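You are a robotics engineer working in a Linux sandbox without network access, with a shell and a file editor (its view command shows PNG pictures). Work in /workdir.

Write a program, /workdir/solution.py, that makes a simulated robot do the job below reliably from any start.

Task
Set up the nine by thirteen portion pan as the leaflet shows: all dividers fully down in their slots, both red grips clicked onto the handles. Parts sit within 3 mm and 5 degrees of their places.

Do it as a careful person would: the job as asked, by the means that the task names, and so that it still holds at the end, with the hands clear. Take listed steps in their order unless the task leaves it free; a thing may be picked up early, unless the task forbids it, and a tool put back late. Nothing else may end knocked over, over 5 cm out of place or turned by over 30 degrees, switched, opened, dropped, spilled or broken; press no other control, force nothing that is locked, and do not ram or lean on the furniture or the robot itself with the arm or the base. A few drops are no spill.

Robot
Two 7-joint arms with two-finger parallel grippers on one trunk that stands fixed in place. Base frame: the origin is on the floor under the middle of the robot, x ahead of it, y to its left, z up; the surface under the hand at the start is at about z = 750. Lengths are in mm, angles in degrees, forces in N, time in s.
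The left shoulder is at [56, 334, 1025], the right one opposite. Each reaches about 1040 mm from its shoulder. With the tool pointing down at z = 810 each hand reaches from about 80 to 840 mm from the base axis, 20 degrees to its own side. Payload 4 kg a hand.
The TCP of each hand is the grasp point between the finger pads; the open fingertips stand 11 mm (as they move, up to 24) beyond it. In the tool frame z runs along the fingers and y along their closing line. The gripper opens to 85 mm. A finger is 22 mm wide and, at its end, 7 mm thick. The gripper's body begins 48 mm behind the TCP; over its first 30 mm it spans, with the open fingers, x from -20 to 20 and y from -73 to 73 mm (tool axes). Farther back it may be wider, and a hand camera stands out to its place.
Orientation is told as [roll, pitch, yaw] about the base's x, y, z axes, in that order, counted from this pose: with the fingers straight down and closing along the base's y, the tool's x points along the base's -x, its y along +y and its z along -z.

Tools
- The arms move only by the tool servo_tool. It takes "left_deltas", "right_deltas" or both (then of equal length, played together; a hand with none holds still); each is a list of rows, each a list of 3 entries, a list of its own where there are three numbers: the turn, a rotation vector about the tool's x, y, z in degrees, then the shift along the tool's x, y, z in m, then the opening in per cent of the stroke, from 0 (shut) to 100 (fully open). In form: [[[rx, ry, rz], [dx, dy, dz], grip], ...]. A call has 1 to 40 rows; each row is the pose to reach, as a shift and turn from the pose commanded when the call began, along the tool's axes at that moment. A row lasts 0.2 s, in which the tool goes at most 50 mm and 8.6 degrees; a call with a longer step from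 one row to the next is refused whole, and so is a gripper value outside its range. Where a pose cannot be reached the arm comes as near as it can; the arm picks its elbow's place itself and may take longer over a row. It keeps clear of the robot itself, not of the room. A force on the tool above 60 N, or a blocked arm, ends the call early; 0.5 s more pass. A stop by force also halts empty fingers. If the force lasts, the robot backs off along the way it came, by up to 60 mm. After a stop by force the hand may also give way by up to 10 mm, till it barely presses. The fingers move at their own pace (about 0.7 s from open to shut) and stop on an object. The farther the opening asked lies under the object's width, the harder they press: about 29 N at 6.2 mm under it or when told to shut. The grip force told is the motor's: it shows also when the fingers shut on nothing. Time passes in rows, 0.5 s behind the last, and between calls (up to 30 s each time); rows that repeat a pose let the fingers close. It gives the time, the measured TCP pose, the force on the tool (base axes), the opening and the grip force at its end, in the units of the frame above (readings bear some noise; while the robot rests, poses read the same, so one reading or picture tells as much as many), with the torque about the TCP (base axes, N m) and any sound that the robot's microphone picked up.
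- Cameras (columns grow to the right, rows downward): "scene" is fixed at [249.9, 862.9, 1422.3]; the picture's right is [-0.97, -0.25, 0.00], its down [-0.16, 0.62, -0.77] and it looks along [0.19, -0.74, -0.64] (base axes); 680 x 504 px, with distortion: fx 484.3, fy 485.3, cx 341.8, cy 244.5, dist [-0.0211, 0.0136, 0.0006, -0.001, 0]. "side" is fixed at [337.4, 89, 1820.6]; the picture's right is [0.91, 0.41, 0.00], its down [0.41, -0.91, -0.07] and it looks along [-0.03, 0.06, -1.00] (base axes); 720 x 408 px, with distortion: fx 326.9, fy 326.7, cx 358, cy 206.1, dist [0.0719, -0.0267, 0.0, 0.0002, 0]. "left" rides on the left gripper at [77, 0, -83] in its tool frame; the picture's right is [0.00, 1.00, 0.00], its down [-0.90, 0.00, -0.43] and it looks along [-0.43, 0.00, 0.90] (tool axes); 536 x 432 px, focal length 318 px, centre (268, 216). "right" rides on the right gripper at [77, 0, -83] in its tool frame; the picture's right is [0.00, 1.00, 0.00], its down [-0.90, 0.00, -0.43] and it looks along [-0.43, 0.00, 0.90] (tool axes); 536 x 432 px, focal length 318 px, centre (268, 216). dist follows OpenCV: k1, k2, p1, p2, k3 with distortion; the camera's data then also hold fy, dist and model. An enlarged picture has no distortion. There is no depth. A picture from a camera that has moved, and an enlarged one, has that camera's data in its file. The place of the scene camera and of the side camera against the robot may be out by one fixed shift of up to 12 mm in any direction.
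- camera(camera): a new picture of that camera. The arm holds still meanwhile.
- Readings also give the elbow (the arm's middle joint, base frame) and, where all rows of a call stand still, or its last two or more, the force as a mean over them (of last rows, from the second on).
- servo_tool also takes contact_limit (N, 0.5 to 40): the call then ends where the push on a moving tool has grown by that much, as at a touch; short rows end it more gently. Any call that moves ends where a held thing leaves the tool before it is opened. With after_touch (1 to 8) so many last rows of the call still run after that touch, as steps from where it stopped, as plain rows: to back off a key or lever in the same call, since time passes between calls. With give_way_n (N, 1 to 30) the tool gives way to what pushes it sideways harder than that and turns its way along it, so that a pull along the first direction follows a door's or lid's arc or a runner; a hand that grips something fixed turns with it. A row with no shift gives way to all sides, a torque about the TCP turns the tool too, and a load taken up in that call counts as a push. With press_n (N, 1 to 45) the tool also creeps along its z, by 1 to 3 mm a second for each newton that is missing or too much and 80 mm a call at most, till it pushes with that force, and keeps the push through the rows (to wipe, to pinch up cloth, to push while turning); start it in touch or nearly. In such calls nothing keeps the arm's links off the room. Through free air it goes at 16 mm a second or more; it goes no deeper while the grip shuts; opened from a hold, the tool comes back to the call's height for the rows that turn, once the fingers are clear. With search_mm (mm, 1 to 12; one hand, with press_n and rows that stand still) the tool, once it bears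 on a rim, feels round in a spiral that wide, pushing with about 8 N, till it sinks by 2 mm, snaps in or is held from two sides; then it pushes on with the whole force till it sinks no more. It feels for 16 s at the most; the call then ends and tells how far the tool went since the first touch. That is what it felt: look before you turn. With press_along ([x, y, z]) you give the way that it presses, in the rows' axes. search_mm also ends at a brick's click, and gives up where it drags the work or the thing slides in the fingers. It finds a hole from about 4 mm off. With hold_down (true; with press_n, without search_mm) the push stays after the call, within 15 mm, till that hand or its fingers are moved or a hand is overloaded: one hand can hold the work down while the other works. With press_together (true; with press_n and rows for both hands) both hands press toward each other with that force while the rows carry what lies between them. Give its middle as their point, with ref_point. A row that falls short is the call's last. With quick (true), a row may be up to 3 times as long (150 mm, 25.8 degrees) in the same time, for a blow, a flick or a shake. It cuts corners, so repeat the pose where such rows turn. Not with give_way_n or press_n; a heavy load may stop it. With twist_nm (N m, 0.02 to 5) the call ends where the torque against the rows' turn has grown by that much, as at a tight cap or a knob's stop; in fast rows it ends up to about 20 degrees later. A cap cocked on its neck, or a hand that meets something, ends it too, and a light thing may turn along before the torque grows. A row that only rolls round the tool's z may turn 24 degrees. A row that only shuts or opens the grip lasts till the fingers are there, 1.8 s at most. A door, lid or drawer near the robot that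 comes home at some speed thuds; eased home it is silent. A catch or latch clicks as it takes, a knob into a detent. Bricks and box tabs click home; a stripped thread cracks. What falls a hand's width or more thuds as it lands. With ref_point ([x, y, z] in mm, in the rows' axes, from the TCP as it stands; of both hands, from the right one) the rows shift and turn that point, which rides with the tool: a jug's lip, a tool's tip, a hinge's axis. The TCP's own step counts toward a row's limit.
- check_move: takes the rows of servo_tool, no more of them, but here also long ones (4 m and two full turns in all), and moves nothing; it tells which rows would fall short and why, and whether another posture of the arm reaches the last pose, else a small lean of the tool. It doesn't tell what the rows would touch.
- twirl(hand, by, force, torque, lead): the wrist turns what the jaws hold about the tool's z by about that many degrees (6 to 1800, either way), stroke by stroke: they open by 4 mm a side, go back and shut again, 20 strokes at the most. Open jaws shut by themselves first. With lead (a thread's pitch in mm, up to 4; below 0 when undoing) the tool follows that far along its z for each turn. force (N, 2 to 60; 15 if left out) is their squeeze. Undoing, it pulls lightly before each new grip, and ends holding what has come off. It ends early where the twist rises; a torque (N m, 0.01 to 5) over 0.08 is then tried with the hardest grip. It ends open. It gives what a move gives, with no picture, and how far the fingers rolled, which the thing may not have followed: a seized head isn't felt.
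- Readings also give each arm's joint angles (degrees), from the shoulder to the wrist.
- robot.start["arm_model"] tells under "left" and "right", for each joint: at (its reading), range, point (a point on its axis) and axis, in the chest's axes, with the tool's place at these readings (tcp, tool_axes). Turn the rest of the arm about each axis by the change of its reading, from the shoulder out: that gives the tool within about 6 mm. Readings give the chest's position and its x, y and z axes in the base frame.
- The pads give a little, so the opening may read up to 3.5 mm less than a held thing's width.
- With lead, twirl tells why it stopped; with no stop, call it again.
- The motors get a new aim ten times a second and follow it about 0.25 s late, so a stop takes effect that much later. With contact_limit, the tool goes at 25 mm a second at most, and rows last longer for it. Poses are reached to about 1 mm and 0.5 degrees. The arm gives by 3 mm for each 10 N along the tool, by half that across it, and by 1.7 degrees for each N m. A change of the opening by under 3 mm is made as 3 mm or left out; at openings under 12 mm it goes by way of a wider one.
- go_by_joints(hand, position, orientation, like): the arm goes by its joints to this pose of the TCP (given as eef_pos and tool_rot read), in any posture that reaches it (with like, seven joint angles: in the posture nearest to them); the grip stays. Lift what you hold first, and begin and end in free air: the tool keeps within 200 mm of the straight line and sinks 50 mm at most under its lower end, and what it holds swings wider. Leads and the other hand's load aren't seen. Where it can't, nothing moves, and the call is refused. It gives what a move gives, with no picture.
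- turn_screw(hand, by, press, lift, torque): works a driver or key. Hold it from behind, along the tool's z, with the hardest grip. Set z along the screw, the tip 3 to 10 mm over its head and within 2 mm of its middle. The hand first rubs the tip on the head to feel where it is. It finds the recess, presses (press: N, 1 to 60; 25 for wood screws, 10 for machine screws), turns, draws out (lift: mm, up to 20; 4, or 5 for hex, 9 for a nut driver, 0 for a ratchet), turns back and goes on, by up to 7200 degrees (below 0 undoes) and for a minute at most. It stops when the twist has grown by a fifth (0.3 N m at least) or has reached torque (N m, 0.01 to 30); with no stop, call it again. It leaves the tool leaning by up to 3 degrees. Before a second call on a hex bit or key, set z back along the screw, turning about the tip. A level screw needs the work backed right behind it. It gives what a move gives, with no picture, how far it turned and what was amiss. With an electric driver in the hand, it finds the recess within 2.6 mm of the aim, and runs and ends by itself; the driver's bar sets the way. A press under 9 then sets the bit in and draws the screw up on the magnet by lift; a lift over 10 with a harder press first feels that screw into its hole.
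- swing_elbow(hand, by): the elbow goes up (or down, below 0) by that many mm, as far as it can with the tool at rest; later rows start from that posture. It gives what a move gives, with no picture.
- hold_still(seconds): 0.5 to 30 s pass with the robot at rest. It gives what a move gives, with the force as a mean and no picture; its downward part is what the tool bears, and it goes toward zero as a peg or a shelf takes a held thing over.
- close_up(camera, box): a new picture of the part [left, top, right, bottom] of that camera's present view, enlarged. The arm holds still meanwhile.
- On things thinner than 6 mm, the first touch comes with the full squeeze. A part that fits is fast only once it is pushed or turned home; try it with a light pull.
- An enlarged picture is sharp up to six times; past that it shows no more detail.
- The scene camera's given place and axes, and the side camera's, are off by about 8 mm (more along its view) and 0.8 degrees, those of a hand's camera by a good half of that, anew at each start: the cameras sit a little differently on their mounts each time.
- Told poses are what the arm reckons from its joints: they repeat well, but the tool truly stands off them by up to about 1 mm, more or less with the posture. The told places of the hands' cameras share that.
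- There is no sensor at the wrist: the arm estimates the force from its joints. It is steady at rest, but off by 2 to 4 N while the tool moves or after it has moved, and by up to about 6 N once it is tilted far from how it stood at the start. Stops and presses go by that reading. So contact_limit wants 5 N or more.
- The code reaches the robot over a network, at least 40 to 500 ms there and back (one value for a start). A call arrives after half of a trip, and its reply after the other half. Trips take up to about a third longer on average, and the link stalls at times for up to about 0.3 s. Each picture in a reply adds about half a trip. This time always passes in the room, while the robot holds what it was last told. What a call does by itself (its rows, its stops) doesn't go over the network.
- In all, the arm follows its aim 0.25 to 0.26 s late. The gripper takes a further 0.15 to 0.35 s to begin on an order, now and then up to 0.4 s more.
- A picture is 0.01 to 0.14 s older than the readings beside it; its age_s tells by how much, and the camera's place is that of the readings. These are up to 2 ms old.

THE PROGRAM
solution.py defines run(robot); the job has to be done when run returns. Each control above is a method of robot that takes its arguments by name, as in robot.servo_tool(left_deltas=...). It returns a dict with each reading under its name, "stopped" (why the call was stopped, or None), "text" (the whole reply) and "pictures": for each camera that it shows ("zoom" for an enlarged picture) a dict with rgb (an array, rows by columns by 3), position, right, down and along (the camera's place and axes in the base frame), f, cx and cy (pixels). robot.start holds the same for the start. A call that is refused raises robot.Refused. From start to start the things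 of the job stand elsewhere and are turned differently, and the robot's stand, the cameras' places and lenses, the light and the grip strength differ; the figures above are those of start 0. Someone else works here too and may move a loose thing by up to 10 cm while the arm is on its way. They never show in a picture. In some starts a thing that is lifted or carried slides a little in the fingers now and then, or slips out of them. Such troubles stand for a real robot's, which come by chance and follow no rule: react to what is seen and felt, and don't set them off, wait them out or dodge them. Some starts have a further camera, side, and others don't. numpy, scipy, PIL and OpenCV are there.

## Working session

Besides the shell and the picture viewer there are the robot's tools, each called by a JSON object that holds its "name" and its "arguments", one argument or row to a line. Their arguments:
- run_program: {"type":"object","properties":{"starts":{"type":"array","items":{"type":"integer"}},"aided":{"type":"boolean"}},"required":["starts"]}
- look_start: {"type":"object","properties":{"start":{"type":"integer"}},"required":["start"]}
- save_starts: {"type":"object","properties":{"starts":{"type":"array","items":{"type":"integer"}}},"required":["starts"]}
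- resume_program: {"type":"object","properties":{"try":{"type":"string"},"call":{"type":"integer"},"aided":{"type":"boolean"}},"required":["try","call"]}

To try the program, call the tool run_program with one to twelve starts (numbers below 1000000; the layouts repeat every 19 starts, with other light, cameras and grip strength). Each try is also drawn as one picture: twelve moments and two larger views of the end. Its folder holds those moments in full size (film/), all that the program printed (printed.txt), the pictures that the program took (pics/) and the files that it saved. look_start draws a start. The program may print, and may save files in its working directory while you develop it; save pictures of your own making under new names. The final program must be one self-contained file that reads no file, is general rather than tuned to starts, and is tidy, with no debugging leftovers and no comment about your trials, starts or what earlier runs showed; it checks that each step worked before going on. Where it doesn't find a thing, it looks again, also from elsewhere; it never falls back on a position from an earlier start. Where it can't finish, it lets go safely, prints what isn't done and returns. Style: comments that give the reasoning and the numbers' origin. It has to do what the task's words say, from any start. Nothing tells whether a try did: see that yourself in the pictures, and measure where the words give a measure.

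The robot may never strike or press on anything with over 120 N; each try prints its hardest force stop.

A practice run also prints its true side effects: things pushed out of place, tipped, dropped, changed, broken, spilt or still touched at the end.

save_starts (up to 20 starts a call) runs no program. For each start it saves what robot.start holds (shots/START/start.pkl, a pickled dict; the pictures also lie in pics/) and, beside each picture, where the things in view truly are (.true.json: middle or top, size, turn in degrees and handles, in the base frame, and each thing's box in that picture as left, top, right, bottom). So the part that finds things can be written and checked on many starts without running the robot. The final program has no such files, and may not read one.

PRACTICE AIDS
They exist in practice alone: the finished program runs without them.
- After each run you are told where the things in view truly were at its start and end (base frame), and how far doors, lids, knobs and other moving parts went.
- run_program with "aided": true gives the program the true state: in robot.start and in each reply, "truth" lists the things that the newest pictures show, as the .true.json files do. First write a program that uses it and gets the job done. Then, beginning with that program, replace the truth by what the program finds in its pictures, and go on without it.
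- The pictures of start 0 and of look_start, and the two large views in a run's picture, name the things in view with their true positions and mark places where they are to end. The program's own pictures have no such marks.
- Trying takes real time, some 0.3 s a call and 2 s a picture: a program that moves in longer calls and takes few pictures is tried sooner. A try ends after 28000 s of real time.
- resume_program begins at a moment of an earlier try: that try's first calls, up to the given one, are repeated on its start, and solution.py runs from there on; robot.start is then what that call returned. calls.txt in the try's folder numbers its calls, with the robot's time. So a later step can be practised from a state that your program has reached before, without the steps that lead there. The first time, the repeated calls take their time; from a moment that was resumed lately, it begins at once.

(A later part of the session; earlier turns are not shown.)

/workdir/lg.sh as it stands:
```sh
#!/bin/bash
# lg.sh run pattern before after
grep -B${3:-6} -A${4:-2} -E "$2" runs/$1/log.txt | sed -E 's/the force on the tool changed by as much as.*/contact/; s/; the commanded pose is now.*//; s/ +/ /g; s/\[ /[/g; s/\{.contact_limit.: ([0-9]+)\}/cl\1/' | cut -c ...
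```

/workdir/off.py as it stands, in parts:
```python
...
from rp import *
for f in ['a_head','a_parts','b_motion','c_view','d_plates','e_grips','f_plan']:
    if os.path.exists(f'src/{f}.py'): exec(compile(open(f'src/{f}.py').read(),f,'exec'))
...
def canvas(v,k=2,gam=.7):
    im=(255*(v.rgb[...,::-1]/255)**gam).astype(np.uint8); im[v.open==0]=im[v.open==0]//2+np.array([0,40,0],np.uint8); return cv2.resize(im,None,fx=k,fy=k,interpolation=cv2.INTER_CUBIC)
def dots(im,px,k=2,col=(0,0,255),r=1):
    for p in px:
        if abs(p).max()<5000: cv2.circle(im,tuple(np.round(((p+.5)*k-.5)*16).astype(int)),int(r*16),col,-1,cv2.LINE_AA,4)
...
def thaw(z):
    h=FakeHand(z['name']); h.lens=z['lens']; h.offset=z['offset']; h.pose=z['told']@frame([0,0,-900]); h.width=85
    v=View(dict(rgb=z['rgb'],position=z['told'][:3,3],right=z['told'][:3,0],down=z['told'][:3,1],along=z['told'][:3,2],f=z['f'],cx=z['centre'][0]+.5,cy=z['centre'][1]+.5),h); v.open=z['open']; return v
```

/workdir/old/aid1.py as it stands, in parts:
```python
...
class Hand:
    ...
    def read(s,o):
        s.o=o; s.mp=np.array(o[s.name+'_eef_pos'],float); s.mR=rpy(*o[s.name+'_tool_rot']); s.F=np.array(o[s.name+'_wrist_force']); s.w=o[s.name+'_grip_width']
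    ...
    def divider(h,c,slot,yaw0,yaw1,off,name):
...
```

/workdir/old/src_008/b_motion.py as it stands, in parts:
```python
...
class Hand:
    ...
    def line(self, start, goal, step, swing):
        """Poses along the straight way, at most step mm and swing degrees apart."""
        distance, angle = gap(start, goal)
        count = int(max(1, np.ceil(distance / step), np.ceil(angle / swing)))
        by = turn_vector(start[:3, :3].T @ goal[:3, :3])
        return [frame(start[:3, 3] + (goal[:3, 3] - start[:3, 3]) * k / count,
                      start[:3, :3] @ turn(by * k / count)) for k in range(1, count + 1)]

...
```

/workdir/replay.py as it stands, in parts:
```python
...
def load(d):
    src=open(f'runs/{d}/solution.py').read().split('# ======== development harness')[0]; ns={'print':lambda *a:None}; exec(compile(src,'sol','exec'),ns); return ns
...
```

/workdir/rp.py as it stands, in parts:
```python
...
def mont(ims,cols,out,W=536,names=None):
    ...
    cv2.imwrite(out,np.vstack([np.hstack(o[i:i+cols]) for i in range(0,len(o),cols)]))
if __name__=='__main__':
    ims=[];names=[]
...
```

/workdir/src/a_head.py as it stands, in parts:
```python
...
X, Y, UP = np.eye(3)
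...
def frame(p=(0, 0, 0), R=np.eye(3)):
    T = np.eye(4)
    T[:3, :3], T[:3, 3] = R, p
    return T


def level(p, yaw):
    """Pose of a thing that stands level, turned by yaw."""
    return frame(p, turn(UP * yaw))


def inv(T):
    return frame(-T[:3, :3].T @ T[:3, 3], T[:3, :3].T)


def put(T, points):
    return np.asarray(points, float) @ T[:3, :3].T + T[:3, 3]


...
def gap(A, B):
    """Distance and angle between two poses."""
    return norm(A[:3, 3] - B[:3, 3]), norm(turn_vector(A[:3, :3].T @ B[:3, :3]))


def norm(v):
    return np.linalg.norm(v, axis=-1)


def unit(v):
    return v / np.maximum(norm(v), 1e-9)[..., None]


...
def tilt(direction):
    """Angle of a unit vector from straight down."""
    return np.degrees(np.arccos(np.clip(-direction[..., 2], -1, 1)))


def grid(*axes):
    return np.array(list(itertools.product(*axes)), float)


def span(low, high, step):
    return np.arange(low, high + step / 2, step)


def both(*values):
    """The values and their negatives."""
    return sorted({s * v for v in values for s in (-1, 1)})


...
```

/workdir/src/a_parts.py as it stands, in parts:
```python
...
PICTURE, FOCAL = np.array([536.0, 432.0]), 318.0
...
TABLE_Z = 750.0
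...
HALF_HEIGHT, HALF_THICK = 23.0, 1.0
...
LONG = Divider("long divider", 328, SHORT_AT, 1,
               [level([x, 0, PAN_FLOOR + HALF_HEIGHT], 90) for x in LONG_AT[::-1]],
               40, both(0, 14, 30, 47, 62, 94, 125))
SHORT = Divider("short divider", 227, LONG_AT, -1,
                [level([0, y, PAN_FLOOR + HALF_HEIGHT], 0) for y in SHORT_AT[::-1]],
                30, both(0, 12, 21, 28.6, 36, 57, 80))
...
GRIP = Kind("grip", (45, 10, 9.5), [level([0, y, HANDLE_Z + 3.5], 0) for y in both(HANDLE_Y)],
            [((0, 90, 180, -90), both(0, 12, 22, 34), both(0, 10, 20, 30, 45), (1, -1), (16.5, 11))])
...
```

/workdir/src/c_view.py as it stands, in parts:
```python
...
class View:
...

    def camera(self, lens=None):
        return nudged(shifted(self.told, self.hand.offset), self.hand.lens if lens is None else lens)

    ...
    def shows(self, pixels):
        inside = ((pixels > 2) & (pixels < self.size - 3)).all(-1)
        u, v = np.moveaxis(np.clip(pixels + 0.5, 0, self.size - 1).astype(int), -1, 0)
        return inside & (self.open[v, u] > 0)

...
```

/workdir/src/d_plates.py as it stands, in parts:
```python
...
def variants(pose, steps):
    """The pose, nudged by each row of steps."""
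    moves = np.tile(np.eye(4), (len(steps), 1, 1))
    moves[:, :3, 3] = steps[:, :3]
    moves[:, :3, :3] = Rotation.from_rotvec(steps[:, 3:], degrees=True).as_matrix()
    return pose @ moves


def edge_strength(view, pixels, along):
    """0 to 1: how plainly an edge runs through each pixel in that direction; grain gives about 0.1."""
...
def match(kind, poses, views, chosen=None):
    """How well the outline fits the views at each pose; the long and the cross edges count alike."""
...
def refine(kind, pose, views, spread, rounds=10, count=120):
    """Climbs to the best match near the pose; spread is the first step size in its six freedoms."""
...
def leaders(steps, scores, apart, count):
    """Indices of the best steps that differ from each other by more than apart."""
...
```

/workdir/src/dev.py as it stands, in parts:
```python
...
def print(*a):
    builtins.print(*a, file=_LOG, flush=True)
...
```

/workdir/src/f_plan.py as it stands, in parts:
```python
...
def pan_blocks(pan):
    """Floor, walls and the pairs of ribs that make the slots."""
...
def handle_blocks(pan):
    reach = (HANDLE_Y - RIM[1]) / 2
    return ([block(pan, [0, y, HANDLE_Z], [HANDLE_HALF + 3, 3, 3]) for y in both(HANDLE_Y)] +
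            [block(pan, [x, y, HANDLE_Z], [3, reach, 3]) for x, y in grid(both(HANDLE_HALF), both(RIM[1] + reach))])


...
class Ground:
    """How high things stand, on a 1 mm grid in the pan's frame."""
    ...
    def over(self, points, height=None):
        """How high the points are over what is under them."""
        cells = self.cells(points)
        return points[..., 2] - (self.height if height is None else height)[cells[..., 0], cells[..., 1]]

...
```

```bash
cd /workdir; ./lg.sh 010_start7 "clicks" 12 1 200 | head -40; python rp.py 2 600 010_start7:$(grep -B1 "in hand" runs/010_start7/log.txt | grep -oE "#[0-9]+" | tr -d '#' | paste -sd,)
```

```text
 #164 336s r se [294.8 -141.6 825.2] [0 -1 143] F [0 0 1] w 34.3 q [24 24 -18 130 13 28 -89] 
 #165 338s r se [294.9 -141.6 789. ] [0 -1 143] F [1 0 0] w 34.3 q [28 29 -13 132 17 20 -92] cl7 
 #166 339s r se [294.8 -141.7 789. ] [0 -1 143] F [1 1 0] w 19.2 q [28 29 -13 132 17 20 -92] 
 #167 341s r se [294.7 -141.2 868.9] [0 -1 143] F [0 0 -2] w 19.2 q [20 17 -22 127 10 37 -86] 
 #168 344s r se [500.8 -152.1 865.7] [0 0 -179] F [-2 0 -1] w 19.2 q [4 37 -28 95 21 53 -39] 
 #169 close_up right [90, 123, 445, 408] 
in hand [-2. -0.1 -2.9] [0. 2.5 -0.5] 0.88
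 #170 346s r se [502.1 -151.7 848. ] [0 3 -179] F [0 0 0] w 20.1 q [5 37 -26 99 23 47 -41] 
 #171 close_up right [94, 127, 445, 410] 
in hand [0.2 -0.4 1.7] [0. -1.9 0.3] 0.97
 #172 348s r se [501.9 -151.6 843.3] [0 1 -179] F [1 0 -1] w 20.1 q [5 39 -27 97 22 49 -40] 
 #173 353s r se [502. -151.5 829. ] [0 1 -179] F [-4 -3 19] w 20.1 q [6 40 -26 98 23 47 -40] cl24 ['heard: snap']
clicks 1 -2.4290704741010813
 #174 355s r se [502. -151.5 829. ] [0 1 -179] F [1 0 0] w 34.0 q [6 40 -26 98 23 47 -40] 
--
 #197 409s l se [275.4 123.3 824.1] [0 0 91] F [4 2 2] w 34.3 q [28 24 -20 131 17 28 28] 
 #198 412s l se [275.4 123. 787.7] [0 0 91] F [1 3 1] w 34.3 q [32 29 -15 133 21 20 24] cl7 
 #199 413s l se [275.5 123. 787.9] [0 0 91] F [2 4 1] w 19.2 q [32 29 -15 133 21 20 24] 
 #200 415s l se [275.3 123.2 868.5] [0 0 91] F [1 1 -2] w 19.2 q [23 17 -25 128 12 37 33] 
 #201 419s l se [495.2 247.3 865.9] [0 0 -179] F [2 1 0] w 19.2 q [12 30 2 102 -2 47 -9] 
 #202 close_up left [90, 123, 445, 409] 
in hand [-1.7 -0.7 -2.1] [-0. 3.1 0.4] 0.92
 #203 421s l se [495.7 247.1 846.8] [0 3 -180] F [4 2 0] w 20.1 q [13 30 2 107 -2 40 -10] 
 #204 close_up left [91, 127, 446, 413] 
in hand [0.5 0.1 1.6] [-0. -2.3 -0.3] 0.98
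 #205 423s l se [496.2 247.9 842. ] [0 1 -179] F [4 2 0] w 20.1 q [12 32 2 105 -2 42 -9] 
 #206 429s l se [495.8 247.7 828.1] [0 1 -179] F [3 1 3] w 20.1 q [12 34 2 106 -2 40 -9] cl24 ['heard: snap', "stopped in row 24 (left hand): contact
clicks 1 -2.186220162503105
 #207 430s l se [495.8 247.7 828.1] [0 1 -179] F [3 1 2] w 34.0 q [12 34 2 106 -2 40 -9] 
```

View /workdir/v/a.png

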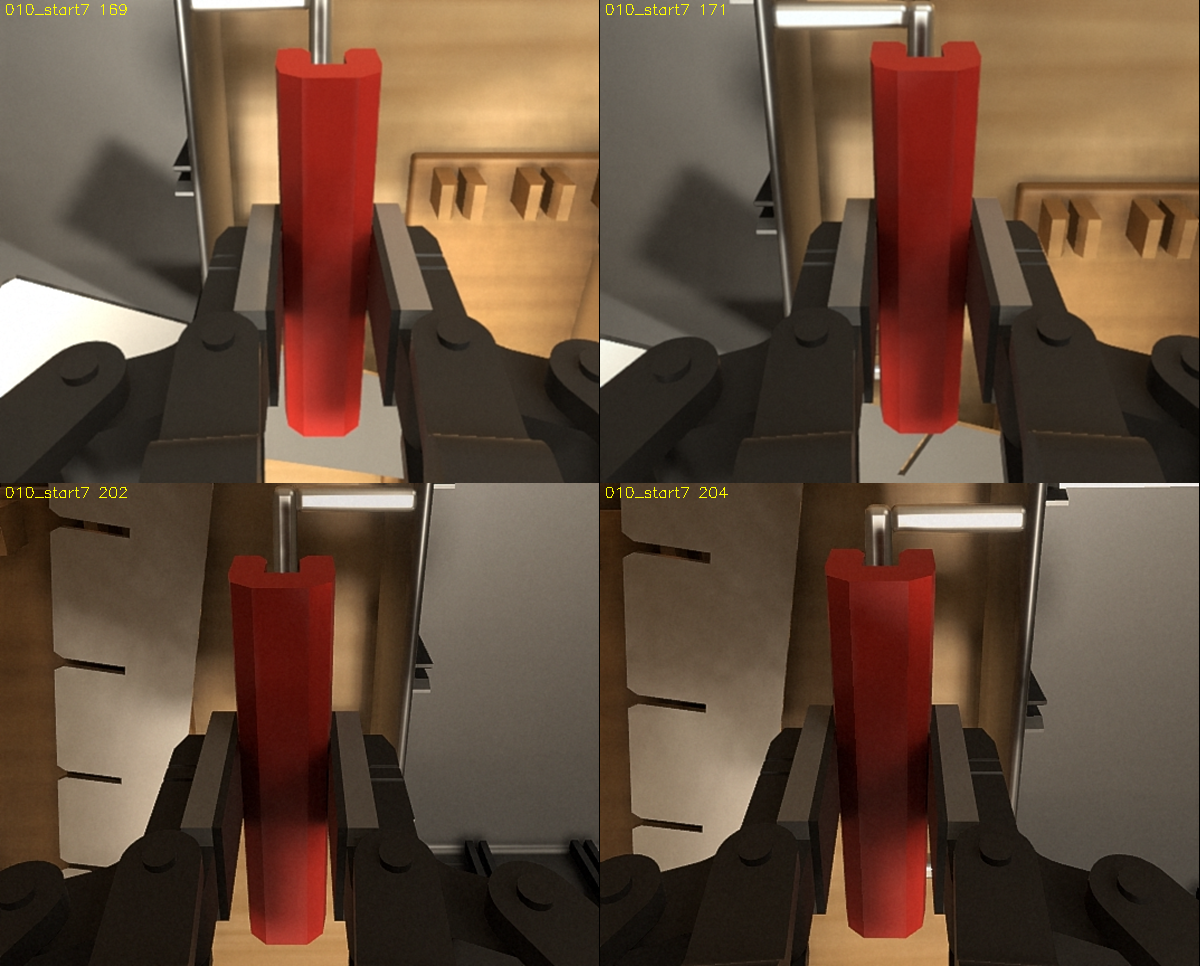

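```bash
cd /workdir; cat > t9.py <<'E'
from off import *
S=[]
for f in sorted(glob.glob('runs/010_start*/seek*.pkl')):
    d=pickle.load(open(f,'rb')); d['f']=f; S.append(d)
    pan=d['pan']
    ts=[t for t in d['truth'] if t['name']==d['kind']] if isinstance(d['truth'],list) else d['truth']
    if f.endswith('4/seek0.pkl'): print(d['truth'][:4])
    print(f[5:],d['kind'],len(d['views']),'rough',put(inv(pan),d['rough'][:3,3]).round(0),len(d['known']))
E
python t9.py
```

```text
010_start10/seek0.pkl long divider 5 rough [-24. 190.  35.] 2
010_start10/seek1.pkl short divider 5 rough [-24.  39.  35.] 4
010_start10/seek2.pkl short divider 5 rough [-108. -280.   35.] 3
010_start11/seek0.pkl long divider 5 rough [-39. 219.  35.] 2
010_start11/seek1.pkl short divider 5 rough [ -78. -145.   35.] 2
010_start11/seek2.pkl short divider 5 rough [ -53. -128.   35.] 3
010_start15/seek0.pkl long divider 5 rough [51. 16. 35.] 2
010_start15/seek1.pkl short divider 5 rough [ -85. -171.   35.] 3
010_start15/seek2.pkl short divider 5 rough [-26. -53.  35.] 3
[{'name': 'portion pan', 'centre': [599.0, -41.0, 789.0], 'size': [406.0, 235.0, 54.0], 'yaw': -90.0, 'tilt': 0, 'foot_top_z': [762.0, 816.0]}, {'name': 'long divider', 'centre': [550.0, 292.0, 793.0], 'size': [328.0, 2.0, 46.0], 'yaw': 0.0, 'tilt': 0, 'foot_top_z': [770.0, 816.0]}, {'name': 'long divider', 'centre': [542.0, 174.0, 767.0], 'size': [328.0, 2.0, 46.0], 'yaw': 0.0, 'tilt': 100, 'foot_top_z': [762.0, 772.0]}, {'name': 'long divider', 'centre': [656.0, -42.0, 789.0], 'size': [328.0, 2.0, 46.0], 'yaw': -90.0, 'tilt': 0, 'foot_top_z': [766.0, 812.0]}]
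010_start4/seek0.pkl long divider 5 rough [-44. 257.  35.] 2
010_start4/seek1.pkl short divider 5 rough [ -92. -197.   35.] 3
010_start4/seek2.pkl short divider 5 rough [-9. -1. 35.] 3
010_start5/seek0.pkl long divider 5 rough [-37. 221.  35.] 2
010_start5/seek1.pkl short divider 5 rough [-107. -250.   35.] 3
010_start5/seek2.pkl short divider 5 rough [-20. -26.  35.] 4
010_start6/seek0.pkl long divider 5 rough [-50. 293.  35.] 2
010_start6/seek1.pkl long divider 5 rough [-54. 165.  35.] 2
010_start6/seek2.pkl short divider 5 rough [ -78. -145.   35.] 3
010_start6/seek3.pkl short divider 5 rough [ -63. -153.   35.] 3
010_start7/seek0.pkl long divider 5 rough [-38. 220.  35.] 2
010_start7/seek1.pkl short divider 5 rough [ -84. -172.   35.] 4
010_start7/seek2.pkl short divider 5 rough [-18. -26.  35.] 4
010_start9/seek0.pkl long divider 5 rough [31. 63. 35.] 2
010_start9/seek1.pkl short divider 5 rough [-54. -66.  35.] 3
010_start9/seek2.pkl short divider 5 rough [ -73. -178.   35.] 4
```

```bash
cd /workdir; cat > t9.py <<'E'
from off import *
KINDS={k.name:k for k in (LONG,SHORT,GRIP)}
def load(f):
    d=pickle.load(open(f,'rb')); d['f']=f[5:-4].replace('_start','_').replace('/seek','.'); d['views']=[thaw(z) for z in d['views']]; d['kind']=KINDS[d['kind']]
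    g=Ground(d['pan'],[]); g.height=d['height']; g.tight,g.wide=(cv2.dilate(g.height,np.ones((s,s),np.uint8)) for s in (5,13)); d['ground']=g
    d['true']=[t for t in d['truth'] if t['name']==d['kind'].name and all(norm(np.array(t['centre'])-k[:3,3])>4 for k in d['known'])]
    return d
FILES=sorted(glob.glob('runs/010_start*/seek*.pkl'))
if __name__=='__main__':
    ims=[];names=[]
    for f in FILES:
        d=load(f); print(d['f'],d['kind'].name[0],[(put(inv(d['pan']),t['centre']).round().tolist(),t['yaw'],t['tilt'],t['foot_top_z']) for t in d['true']])
        v=min(d['views'],key=lambda v:tilt(unit(d['rough'][:3,3]-v.eye))); ims.append(canvas(v,1)); names.append(d['f'])
    mont(ims,5,'v/a.png',380,names)
E
python t9.py
```

```text
010_10.0 l [([-25.0, 213.0, 1.0], 1.0, 90, [762.0, 764.0])]
010_10.1 s [([-34.0, 46.0, 34.0], 2.0, 90, [766.0, 826.0]), ([-107.0, -401.0, 31.0], 0.0, 0, [770.0, 816.0])]
010_10.2 s [([-35.0, 47.0, 34.0], 2.0, 90, [766.0, 826.0]), ([-107.0, -283.0, 38.0], -2.0, 11, [769.0, 832.0]), ([-109.0, -400.0, 31.0], 0.0, 0, [770.0, 816.0])]
010_11.0 l [([-37.0, 255.0, 23.0], -3.0, 90, [784.0, 786.0])]
010_11.1 s [([-81.0, -134.0, 43.0], 6.0, 88, [766.0, 844.0]), ([-111.0, -308.0, 31.0], 0.0, 0, [770.0, 816.0]), ([-110.0, -368.0, 31.0], 0.0, 0, [770.0, 816.0]), ([-110.0, -398.0, 31.0], 0.0, 0, [770.0, 816.0])]
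010_11.2 s [([-74.0, -133.0, 42.0], 2.0, 89, [766.0, 841.0]), ([-82.0, -167.0, 56.0], 31.0, 60, [761.0, 874.0]), ([-107.0, -400.0, 31.0], 0.0, 0, [770.0, 816.0])]
010_15.0 l [([61.0, 48.0, 34.0], -80.0, 90, [766.0, 826.0])]
010_15.1 s [([-109.0, -199.0, 35.0], 7.0, 90, [762.0, 831.0]), ([-109.0, -370.0, 31.0], -1.0, 0, [770.0, 816.0]), ([-108.0, -400.0, 31.0], -1.0, 0, [770.0, 816.0])]
010_15.2 s [([-108.0, -199.0, 35.0], 7.0, 90, [762.0, 831.0]), ([-21.0, -69.0, 38.0], -2.0, 90, [779.0, 821.0]), ([-107.0, -400.0, 31.0], -1.0, 0, [770.0, 816.0])]
010_4.0 l [([-57.0, 215.0, 5.0], 0.0, 100, [762.0, 772.0])]
010_4.1 s [([-96.0, -204.0, 1.0], 0.0, 90, [762.0, 764.0]), ([-108.0, -371.0, 31.0], 0.0, 0, [770.0, 816.0]), ([-108.0, -401.0, 31.0], 0.0, 0, [770.0, 816.0])]
010_4.2 s [([-96.0, -204.0, 1.0], 0.0, 90, [762.0, 764.0]), ([-10.0, -2.0, 53.0], -2.0, 90, [811.0, 818.0]), ([-108.0, -401.0, 31.0], 0.0, 0, [770.0, 816.0])]
010_5.0 l [([-40.0, 221.0, 28.0], -7.0, 10, [762.0, 818.0])]
010_5.1 s [([-108.0, -250.0, 31.0], 1.0, 0, [770.0, 816.0]), ([-108.0, -370.0, 31.0], 1.0, 0, [770.0, 816.0]), ([-108.0, -400.0, 31.0], 1.0, 0, [770.0, 816.0])]
010_5.2 s [([-33.0, -24.0, 34.0], 6.0, 89, [766.0, 826.0]), ([-107.0, -401.0, 31.0], 1.0, 0, [770.0, 816.0])]
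010_6.0 l [([-50.0, 294.0, 31.0], 0.0, 0, [770.0, 816.0])]
010_6.1 l [([-68.0, 155.0, 55.0], -40.0, 91, [812.0, 822.0])]
010_6.2 s [([-78.0, -130.0, 43.0], 3.0, 89, [766.0, 843.0]), ([-108.0, -370.0, 31.0], 0.0, 0, [770.0, 816.0]), ([-108.0, -400.0, 31.0], 0.0, 0, [770.0, 816.0])]
010_6.3 s [([-78.0, -129.0, 43.0], 3.0, 89, [766.0, 843.0]), ([-95.0, -182.0, 49.0], 34.0, 72, [769.0, 852.0]), ([-108.0, -401.0, 31.0], 0.0, 0, [770.0, 816.0])]
010_7.0 l [([-35.0, 259.0, 23.0], -9.0, 90, [784.0, 786.0])]
010_7.1 s [([-106.0, -194.0, 47.0], 30.0, 78, [781.0, 837.0]), ([-109.0, -370.0, 31.0], 1.0, 0, [770.0, 816.0]), ([-108.0, -400.0, 31.0], 1.0, 0, [770.0, 816.0])]
010_7.2 s [([-106.0, -194.0, 47.0], 30.0, 78, [781.0, 837.0]), ([-15.0, -32.0, 53.0], 8.0, 90, [811.0, 818.0])]
010_9.0 l [([1.0, 65.0, 35.0], -63.0, 95, [766.0, 829.0])]
010_9.1 s [([-60.0, -93.0, 40.0], 0.0, 90, [771.0, 833.0]), ([-106.0, -371.0, 31.0], 0.0, 0, [770.0, 816.0]), ([-106.0, -401.0, 31.0], 0.0, 0, [770.0, 816.0])]
010_9.2 s [([-60.0, -92.0, 40.0], 0.0, 90, [771.0, 833.0]), ([-82.0, -224.0, 13.0], 0.0, 59, [762.0, 787.0])]
```

View /workdir/v/a.png

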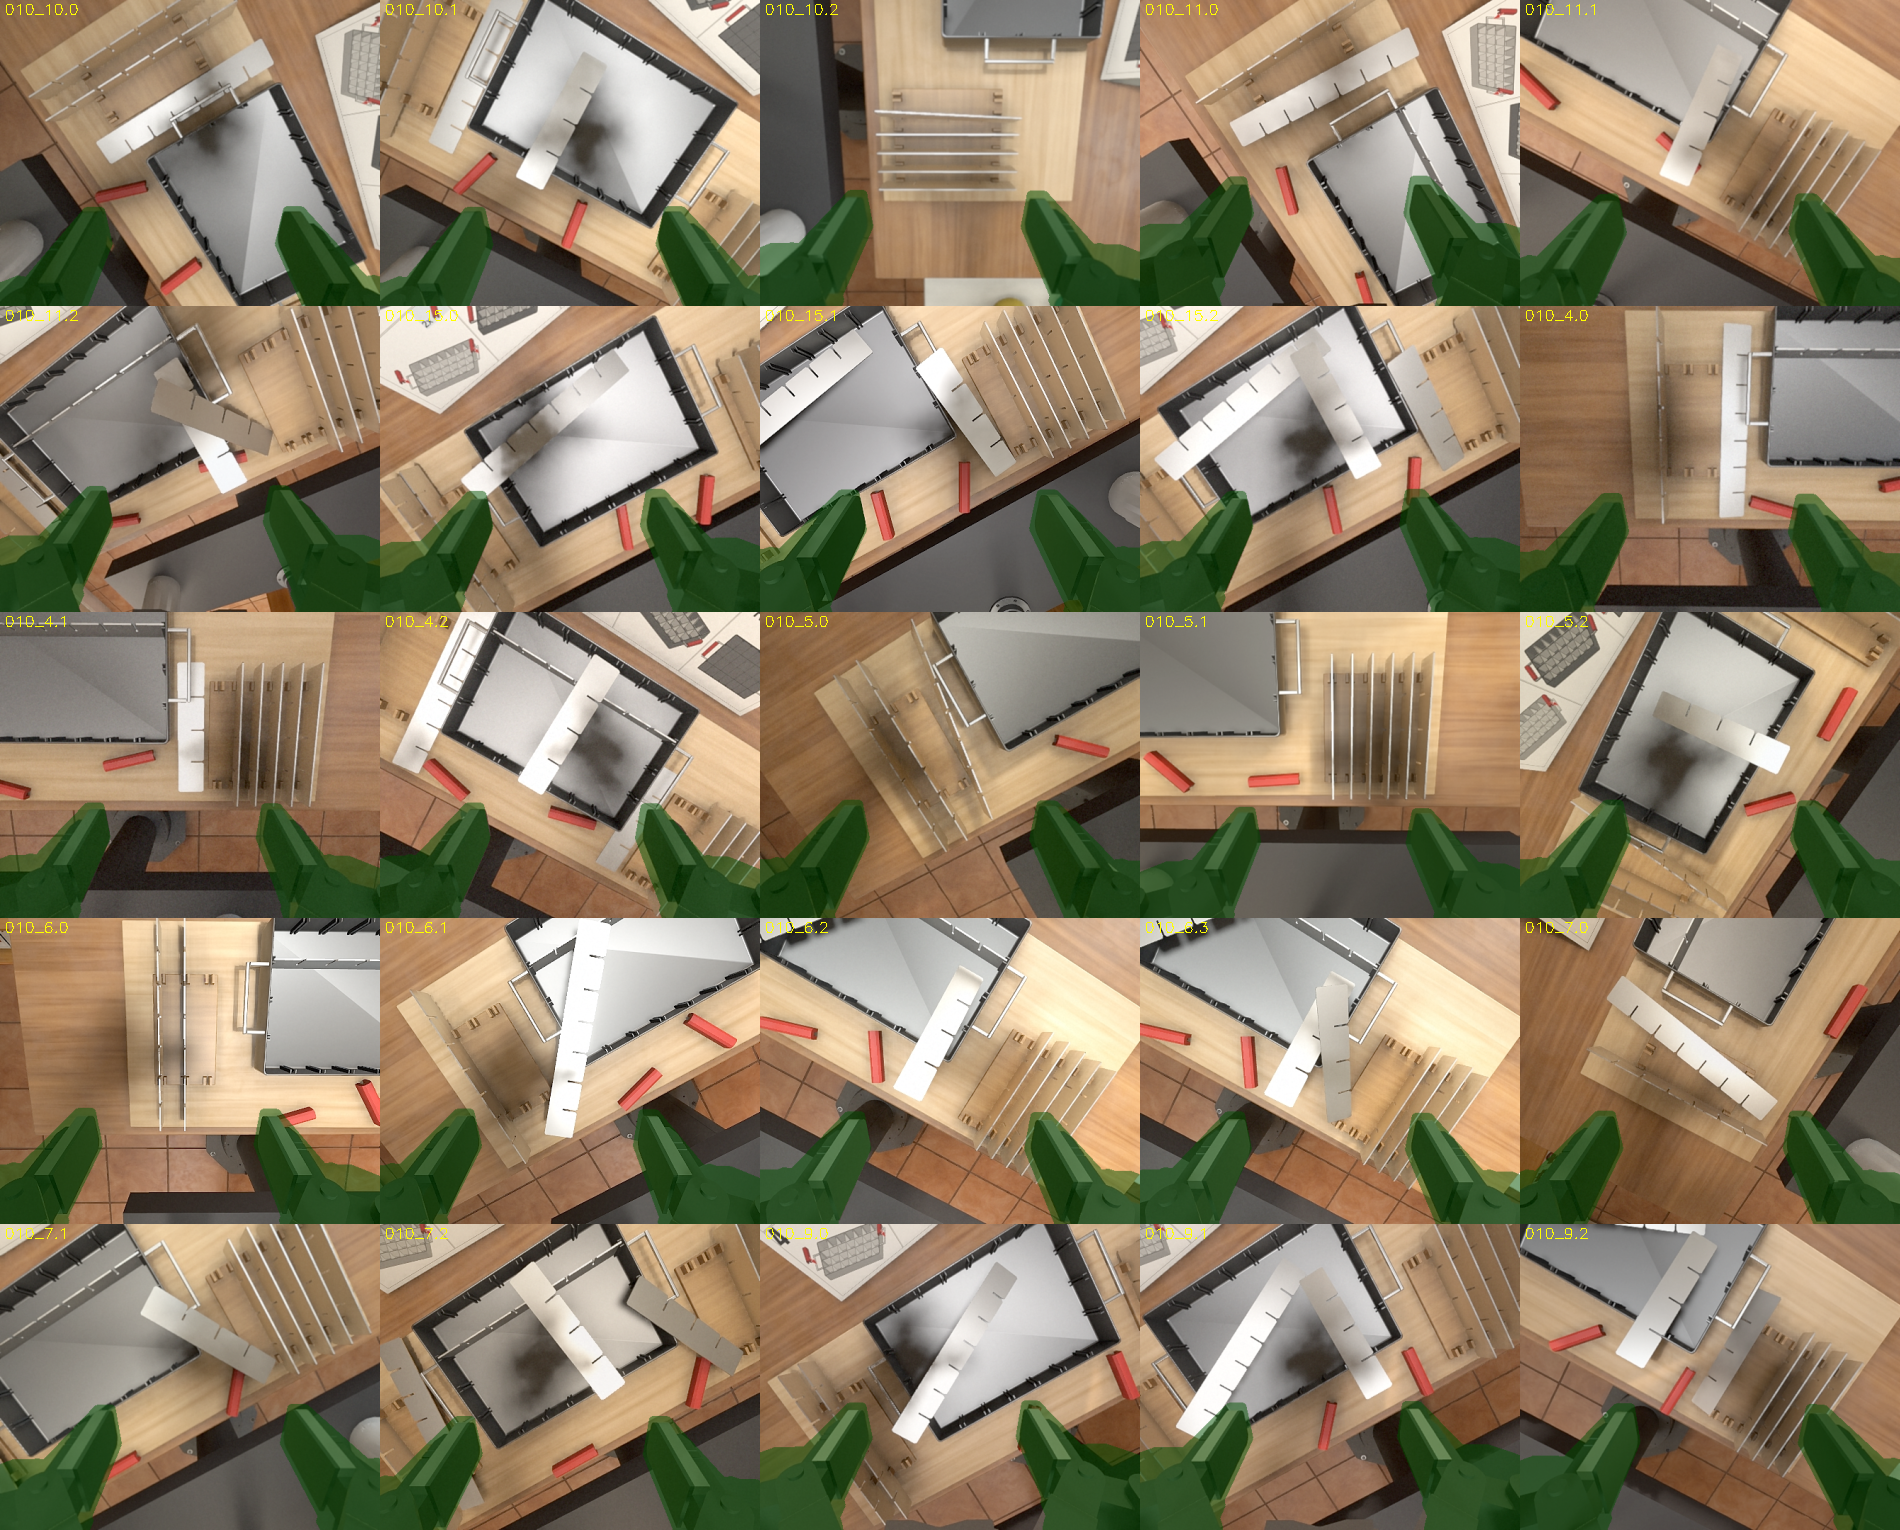

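```bash
cd /workdir; cat > src/d_seek.py <<'E'

def segments(view):
    """The straight edges in a picture, as the rays through their two ends."""
    root = np.sqrt(view.rgb + 4)
    images = (root.mean(2) * 15.5, np.clip(100 + 30 * (root[..., 0] - root[..., 2]), 0, 255))
    found = [cv2.createLineSegmentDetector().detect(image.astype(np.uint8))[0] for image in images]
    ends = np.concatenate([np.zeros((0, 2, 2))] + [lines.reshape(-1, 2, 2) for lines in found if lines is not None])
    return view.rays(ends[(norm(ends[:, 0] - ends[:, 1]) > 28) & view.shows(ends.mean(1))])


def edges_in_space(views, near):
    """Middles and directions of the lines near this point that two of the views have in common."""
    lines = []
    for (first, rays), (second, others) in itertools.combinations([(view, segments(view)) for view in views], 2):
        # Each edge and its camera span a plane; the ends of the one are carried onto the plane of the other.
        planes, other_planes = (unit(np.cross(r[:, 0], r[:, 1])) for r in (rays, others))
        i, j = np.nonzero(np.abs(planes @ other_planes.T) < np.cos(np.radians(12)))
        depths = (other_planes[j] @ (second.eye - first.eye))[:, None] / (rays[i] * other_planes[j, None]).sum(-1)
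        ends = first.eye + rays[i] * depths[..., None]
        along = unit(others[j, 1] - others[j, 0])[:, None]
        here, there = (np.sort((r * along).sum(-1), 1) for r in (unit(ends - second.eye), others[j]))
        shared = np.minimum(here[:, 1], there[:, 1]) - np.maximum(here[:, 0], there[:, 0])
        good = ((shared * FOCAL > 20) & (depths > 0).all(1) & (norm(ends.mean(1) - near) < 300)
                & (ends[..., 2] > TABLE_Z - 5).all(1) & (np.abs(ends[..., 2] - near[2]) < 130).all(1))
        lines.append(np.stack([ends.mean(1), unit(ends[:, 1] - ends[:, 0])], 1)[good])
    return np.concatenate(lines)


def line_support(views, middles, directions, places):
    """The mean edge strength at these places along each line."""
    points = (middles[:, None] + directions[:, None] * places[:, None]).astype(np.float32)
    total, count = 0, 0
    for view in views:
        pixels = view.pixels(points)
        seen = view.shows(pixels)
        total, count = total + seen * edge_strength(view, pixels, unit(np.gradient(pixels, axis=1))), count + seen
    return total / np.maximum(count, 0.6 * len(views))


def same_place(kind, pose, other, margin):
    """Whether the pose lies in the other one's plane and covers much of it."""
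    corners = put(inv(other) @ pose, kind.corners)
    return np.abs(corners[:, 1]).max() < margin and (np.abs(corners.mean(0)) < kind.size * [1, margin, 1]).all()


def seek_divider(kind, views, rough, known):
    """The pose of a divider that lies in any way near the rough one, and its match; known ones are passed over."""
    middles, directions = edges_in_space(views, rough[:3, 3]).transpose(1, 0, 2)
    # One long edge: the stretch of each line that shows best.
    places = span(-2 * kind.half, 2 * kind.half, kind.half / 15)
    support = ndimage.uniform_filter1d(line_support(views, middles, directions, places), 31, 1, mode="constant")
    middles, scores = middles + directions * places[support.argmax(1), None], support.max(1)
    edges, left = [], np.ones(len(scores), bool)
    while left.any() and len(edges) < 60:
        k = np.argmax(scores * left)
        edges.append(k)
        ends = middles[:, None] + directions[:, None] * [[-60], [60]] - middles[k]
        left &= norm(np.cross(ends, directions[k])).max(1) > 3.5
    # The other long edge, anywhere round the first.
    sheets, rolls = [], span(0, 358.5, 1.5)
    for k in edges:
        across = unit(np.cross(UP + 0.01 * Y, directions[k]))
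        edge = frame(middles[k], np.array([directions[k], across, np.cross(directions[k], across)]).T)
        poses = variants(edge, grid([0], [0], [0], rolls, [0], [0])) @ frame(UP * HALF_HEIGHT)
        others = poses[:, :3, 3] + poses[:, :3, 2] * HALF_HEIGHT
        second = line_support(views, others, poses[:, :3, 0], places[15:46]).mean(1) * (others[:, 2] > TABLE_Z - 5)
        sheets += [(scores[k] * second[j], poses[j]) for j in leaders(rolls[:, None], second, 8, 3)
                   if not any(same_place(kind, poses[j], other, 5) for other in known)]
    # The ends and notches, slid along both.
    tries = []
    for _, sheet in sorted(sheets, key=lambda item: -item[0])[:40]:
        poses = variants(sheet, grid(span(-70, 70, 1), [0], [0], (0, 180), [0], [0]))
        pose = poses[match(kind, poses, views, ~kind.lengthwise).argmax()]
        tries.append((match(kind, pose[None], views)[0], pose))
    spread = np.array([1, 1, 1, 2, 0.4, 0.4])
    fits = [refine(kind, pose, views, spread, 7, 80) for _, pose in sorted(tries, key=lambda item: -item[0])[:8]]
    fits = [fit for fit in fits if not any(same_place(kind, fit[0], other, 5) for other in known)]
    return sorted(fits, key=lambda fit: -fit[1])
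E
sed -i "s/'d_plates',/'d_plates','d_seek',/" off.py
cat > t10.py <<'E'
from t9 import *
ims=[];names=[]
for f in FILES:
    if len(sys.argv)>1 and not any(a in f for a in sys.argv[1:]): continue
    d=load(f); t=time.time(); kind=d['kind']
    fits=seek_divider(kind,d['views'],d['rough'],d['known'])
    out=[]
    for p,s in fits:
        if not any(gap(p,q)[0]<3 for q,_ in out): out.append((p,s))
    def err(p): return min(norm(np.array(t['centre'])-p[:3,3]) for t in d['true'])
    print(d['f'],kind.name[0],'%.1fs'%(time.time()-t),' | '.join('%.2f err %.1f at %s'%(s,err(p),put(inv(d['pan']),p[:3,3]).round().astype(int)) for p,s in out[:3]))
    v=min(d['views'],key=lambda v:tilt(unit(d['rough'][:3,3]-v.eye))); im=canvas(v,2); dots(im,v.pixels(put(out[0][0],kind.points))); ims.append(im); names.append(d['f'])
mont(ims,5,'v/a.png',380,names)
E
python t10.py
```

```text
010_10.0 l 4.8s 0.74 err 0.9 at [-24 213   1]
010_10.1 s 3.4s 0.78 err 0.7 at [-34  47  34] | 0.65 err 186.7 at [123 -53  31] | 0.64 err 188.7 at [124 -55  28]
010_10.2 s 3.2s 0.69 err 31.7 at [-109 -314   31] | 0.68 err 31.5 at [-109 -313   28] | 0.64 err 58.6 at [-109 -341   31]
010_11.0 l 4.5s 0.85 err 2.3 at [-36 253  22]
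010_11.1 s 3.3s 0.74 err 1.4 at [ -80 -135   43] | 0.66 err 91.9 at [   3 -168   27] | 0.66 err 88.8 at [   0 -167   26]
010_11.2 s 3.2s 0.64 err 2.5 at [ -82 -168   54] | 0.59 err 41.9 at [-106 -358   28] | 0.58 err 249.3 at [116  29  29]
010_15.0 l 4.5s 0.73 err 0.7 at [61 48 34] | 0.65 err 194.7 at [-126   -4   30] | 0.64 err 194.3 at [-125   -8   33]
010_15.1 s 3.5s 0.78 err 1.8 at [-109 -200   34] | 0.78 err 288.7 at [44 45 17] | 0.64 err 15.6 at [-108 -355   25]
010_15.2 s 3.3s 0.77 err 363.2 at [-251  210    3] | 0.77 err 344.9 at [-249  187    5] | 0.75 err 354.3 at [-248  201    8]
010_4.0 l 4.7s 0.75 err 0.8 at [-58 215   4]
010_4.1 s 3.6s 0.78 err 1.3 at [ -97 -204    1] | 0.62 err 54.0 at [-109 -317   31] | 0.61 err 243.4 at [-113   37   30]
010_4.2 s 3.4s 0.88 err 0.7 at [-10  -2  53] | 0.68 err 169.1 at [  1 165  30] | 0.67 err 171.4 at [ -2 167  27]
010_5.0 l 4.8s 0.64 err 233.0 at [-117    1   24] | 0.52 err 278.5 at [-235   23    6] | 0.52 err 271.9 at [-237   35    2]
010_5.1 s 3.4s 0.72 err 5.1 at [-109 -250   26] | 0.70 err 29.8 at [-109 -280   30] | 0.66 err 57.0 at [-110 -313   28]
010_5.2 s 3.3s 0.73 err 1.5 at [-33 -23  33] | 0.62 err 191.2 at [  1 165  30] | 0.61 err 159.8 at [125 -49  28]
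010_6.0 l 4.9s 0.66 err 4.4 at [-50 294  27] | 0.64 err 0.6 at [-50 293  31]
010_6.1 l 4.8s 0.85 err 1.0 at [-68 154  54]
010_6.2 s 3.5s 0.84 err 0.8 at [ -78 -130   43] | 0.64 err 89.6 at [   2 -168   29] | 0.63 err 89.9 at [   1 -168   25]
010_6.3 s 3.5s 0.72 err 0.9 at [ -95 -183   48] | 0.60 err 269.7 at [-49 138  54] | 0.57 err 168.7 at [-113   35   30]
010_7.0 l 4.7s 0.83 err 0.7 at [-34 258  23]
010_7.1 s 3.3s 0.72 err 22.5 at [-111 -421   25] | 0.72 err 16.5 at [-101 -385   31] | 0.72 err 18.8 at [ -99 -416   31]
010_7.2 s 3.4s 0.87 err 0.8 at [-15 -32  52] | 0.69 err 1.6 at [-106 -195   46]
010_9.0 l 4.7s 0.76 err 1.2 at [ 0 65 35] | 0.67 err 130.9 at [-114    4   28]
010_9.1 s 3.6s 0.75 err 0.9 at [-60 -92  39] | 0.61 err 93.7 at [  -3 -166   27] | 0.58 err 95.7 at [   0 -166   27]
010_9.2 s 3.7s 0.80 err 1.2 at [-61 -91  40] | 0.71 err 1.7 at [ -84 -224   12]
```

```bash
cd /workdir; python - <<'E'
s=open('src/d_seek.py').read()
a=s.index('def same_place'); b=s.index('def seek_divider')
s=s[:a]+s[b:]
s=s.replace('''def seek_divider(kind, views, rough, known):
    """The pose of a divider that lies in any way near the rough one, and its match; known ones are passed over."""
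''','''def seek_divider(kind, plain_views, rough, known):
    """The pose of a divider that lies in any way near the rough one, and its match.

    The edges of the known boxes are left out, for a wall of the pan looks much like a divider.
    """
    views = [view.without_edges(known) for view in plain_views]
''')
s=s.replace('''leaders(rolls[:, None], second, 8, 3)
                   if not any(same_place(kind, poses[j], other, 5) for other in known)]''','''leaders(rolls[:, None], second, 8, 3)]''')
s=s.replace('''    fits = [fit for fit in fits if not any(same_place(kind, fit[0], other, 5) for other in known)]
''','')
open('src/d_seek.py','w').write(s)
s=open('src/c_view.py').read()
s=s.replace('''    def camera(self, lens=None):''','''    def without_edges(self, boxes):
        """A copy without the long edges of these boxes, given by their corners."""
        view = copy.copy(self)
        view.open = self.open.copy()
        for corners in boxes:
            pixels = np.clip(np.rint(self.pixels(corners)), -2e4, 2e4).astype(int).tolist()
            for i, j in itertools.product(range(8), (1, 2, 4)):
                if i & j and norm(corners[i] - corners[i - j]) > 80:
                    cv2.line(view.open, pixels[i], pixels[i - j], 0, 3)
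        return view

    def camera(self, lens=None):''')
open('src/c_view.py','w').write(s)
E
cat > t10.py <<'E'
from t9 import *
ims=[];names=[];prev={}
def boxes(d):
    pan=d['pan']; B=pan_blocks(pan)+handle_blocks(pan)+[put(k,d['kind'].corners) for k in d['known']]
    for t in d['truth']:
        if t['name']=='long divider' and d['kind'] is SHORT and t['tilt']==0: B.append(put(level(t['centre'],t['yaw']),LONG.corners))
    return B
for f in FILES:
    if len(sys.argv)>1 and not any(a in f for a in sys.argv[1:]): continue
    d=load(f); t=time.time(); kind=d['kind']; run=d['f'].split('.')[0]
    B=boxes(d)+prev.get(run,[])
    fits=seek_divider(kind,d['views'],d['rough'],B)
    out=[]
    for p,s in fits:
        if not any(gap(p,q)[0]<3 for q,_ in out): out.append((p,s))
    if out[0][0][2,2]<.98: prev.setdefault(run,[]).append(put(out[0][0],kind.corners))
    def err(p): return min(norm(np.array(t['centre'])-p[:3,3]) for t in d['true'])
    mv=[v.without_edges(B) for v in d['views']]
    print(d['f'],kind.name[0],'%.0fs'%(time.time()-t),' | '.join('%.2f (%.2f %.2f) err %.1f %s'%(s,match(kind,p[None],mv,kind.lengthwise)[0],match(kind,p[None],mv,~kind.lengthwise)[0],err(p),put(inv(d['pan']),p[:3,3]).round().astype(int).tolist()) for p,s in out[:3]))
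    v=min(d['views'],key=lambda v:tilt(unit(d['rough'][:3,3]-v.eye))); im=canvas(v,2); dots(im,v.pixels(put(out[0][0],kind.points))); ims.append(im); names.append(d['f'])
mont(ims,5,'v/a.png',380,names)
E
python t10.py
```

```text
010_10.0 l 5s 0.78 (0.82 0.74) err 0.9 [-24, 213, 1]
010_10.1 s 3s 0.78 (0.77 0.79) err 0.9 [-34, 47, 34] | 0.65 (0.63 0.67) err 261.2 [162, -125, 16] | 0.58 (0.60 0.57) err 209.9 [-217, -222, 17]
010_10.2 s 3s 0.63 (0.70 0.56) err 2.3 [-106, -281, 38] | 0.63 (0.69 0.57) err 4.7 [-107, -281, 34] | 0.62 (0.73 0.50) err 9.3 [-110, -408, 27]
010_11.0 l 5s 0.85 (0.87 0.84) err 2.3 [-36, 253, 22]
010_11.1 s 3s 0.75 (0.77 0.74) err 1.5 [-80, -135, 43] | 0.63 (0.74 0.52) err 15.5 [-102, -321, 33] | 0.62 (0.72 0.52) err 15.6 [-120, -321, 33]
010_11.2 s 3s 0.66 (0.70 0.61) err 2.5 [-82, -168, 54] | 0.58 (0.57 0.59) err 186.7 [-246, -236, 0] | 0.58 (0.57 0.58) err 178.8 [-243, -225, 5]
010_15.0 l 5s 0.73 (0.74 0.72) err 0.7 [61, 48, 34] | 0.62 (0.71 0.54) err 301.4 [-230, -27, 11]
010_15.1 s 3s 0.77 (0.78 0.76) err 1.7 [-109, -200, 34] | 0.66 (0.71 0.61) err 313.5 [-246, 82, 11] | 0.65 (0.74 0.56) err 309.3 [-244, 79, 16]
010_15.2 s 3s 0.77 (0.83 0.70) err 363.2 [-251, 210, 3] | 0.77 (0.84 0.69) err 344.9 [-249, 187, 5] | 0.75 (0.82 0.68) err 354.3 [-248, 201, 8]
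010_4.0 l 5s 0.77 (0.81 0.72) err 1.0 [-58, 215, 4]
010_4.1 s 3s 0.80 (0.80 0.80) err 1.2 [-97, -204, 1]
010_4.2 s 3s 0.88 (0.89 0.87) err 0.4 [-10, -2, 53]
010_5.0 l 4s 0.52 (0.62 0.43) err 278.5 [-235, 23, 6] | 0.52 (0.61 0.43) err 271.9 [-237, 35, 2] | 0.52 (0.62 0.42) err 284.3 [-239, 19, -1]
010_5.1 s 3s 0.72 (0.82 0.61) err 4.4 [-109, -250, 27] | 0.68 (0.76 0.59) err 2.9 [-109, -251, 33]
010_5.2 s 3s 0.73 (0.75 0.70) err 1.4 [-33, -23, 33]
010_6.0 l 5s 0.66 (0.75 0.57) err 4.4 [-50, 294, 27] | 0.64 (0.69 0.59) err 0.6 [-50, 293, 31]
010_6.1 l 5s 0.85 (0.86 0.84) err 1.0 [-68, 154, 54]
010_6.2 s 3s 0.84 (0.85 0.83) err 0.7 [-78, -130, 43] | 0.63 (0.71 0.54) err 245.0 [119, -280, 20]
010_6.3 s 3s 0.71 (0.74 0.69) err 0.6 [-95, -183, 49] | 0.64 (0.69 0.59) err 317.6 [-238, 142, 6] | 0.60 (0.65 0.56) err 322.3 [-215, 162, 22]
010_7.0 l 4s 0.83 (0.85 0.81) err 0.7 [-34, 258, 23]
010_7.1 s 3s 0.76 (0.82 0.71) err 1.8 [-107, -195, 48] | 0.74 (0.82 0.67) err 22.5 [-111, -421, 25] | 0.73 (0.75 0.71) err 28.8 [-114, -426, 19]
010_7.2 s 3s 0.87 (0.89 0.85) err 1.1 [-15, -32, 52]
010_9.0 l 4s 0.75 (0.77 0.73) err 1.2 [0, 65, 35]
010_9.1 s 3s 0.75 (0.79 0.71) err 0.8 [-60, -92, 40]
010_9.2 s 3s 0.72 (0.75 0.68) err 1.8 [-84, -224, 12]
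```

```bash
cd /workdir; cat > t11.py <<'E'
from t9 import *
exec(open('t10.py').read().split('for f in FILES')[0])
ims=[];names=[]
for a in sys.argv[1:]:
    r,k=a.split('.'); d=load(f'runs/{r.replace("_","_start")}/seek{k}.pkl'); kind=d['kind']; B=boxes(d)
    fits=seek_divider(kind,d['views'],d['rough'],B)
    for v in d['views']:
        im=canvas(v.without_edges(B),2); dots(im,v.pixels(put(fits[0][0],kind.points))); ims.append(im); names.append(d['f'])
mont(ims,5,'v/a.png',400,names)
E
python t11.py 010_15.2 010_5.0 010_6.0
```

```text
(no output)
```

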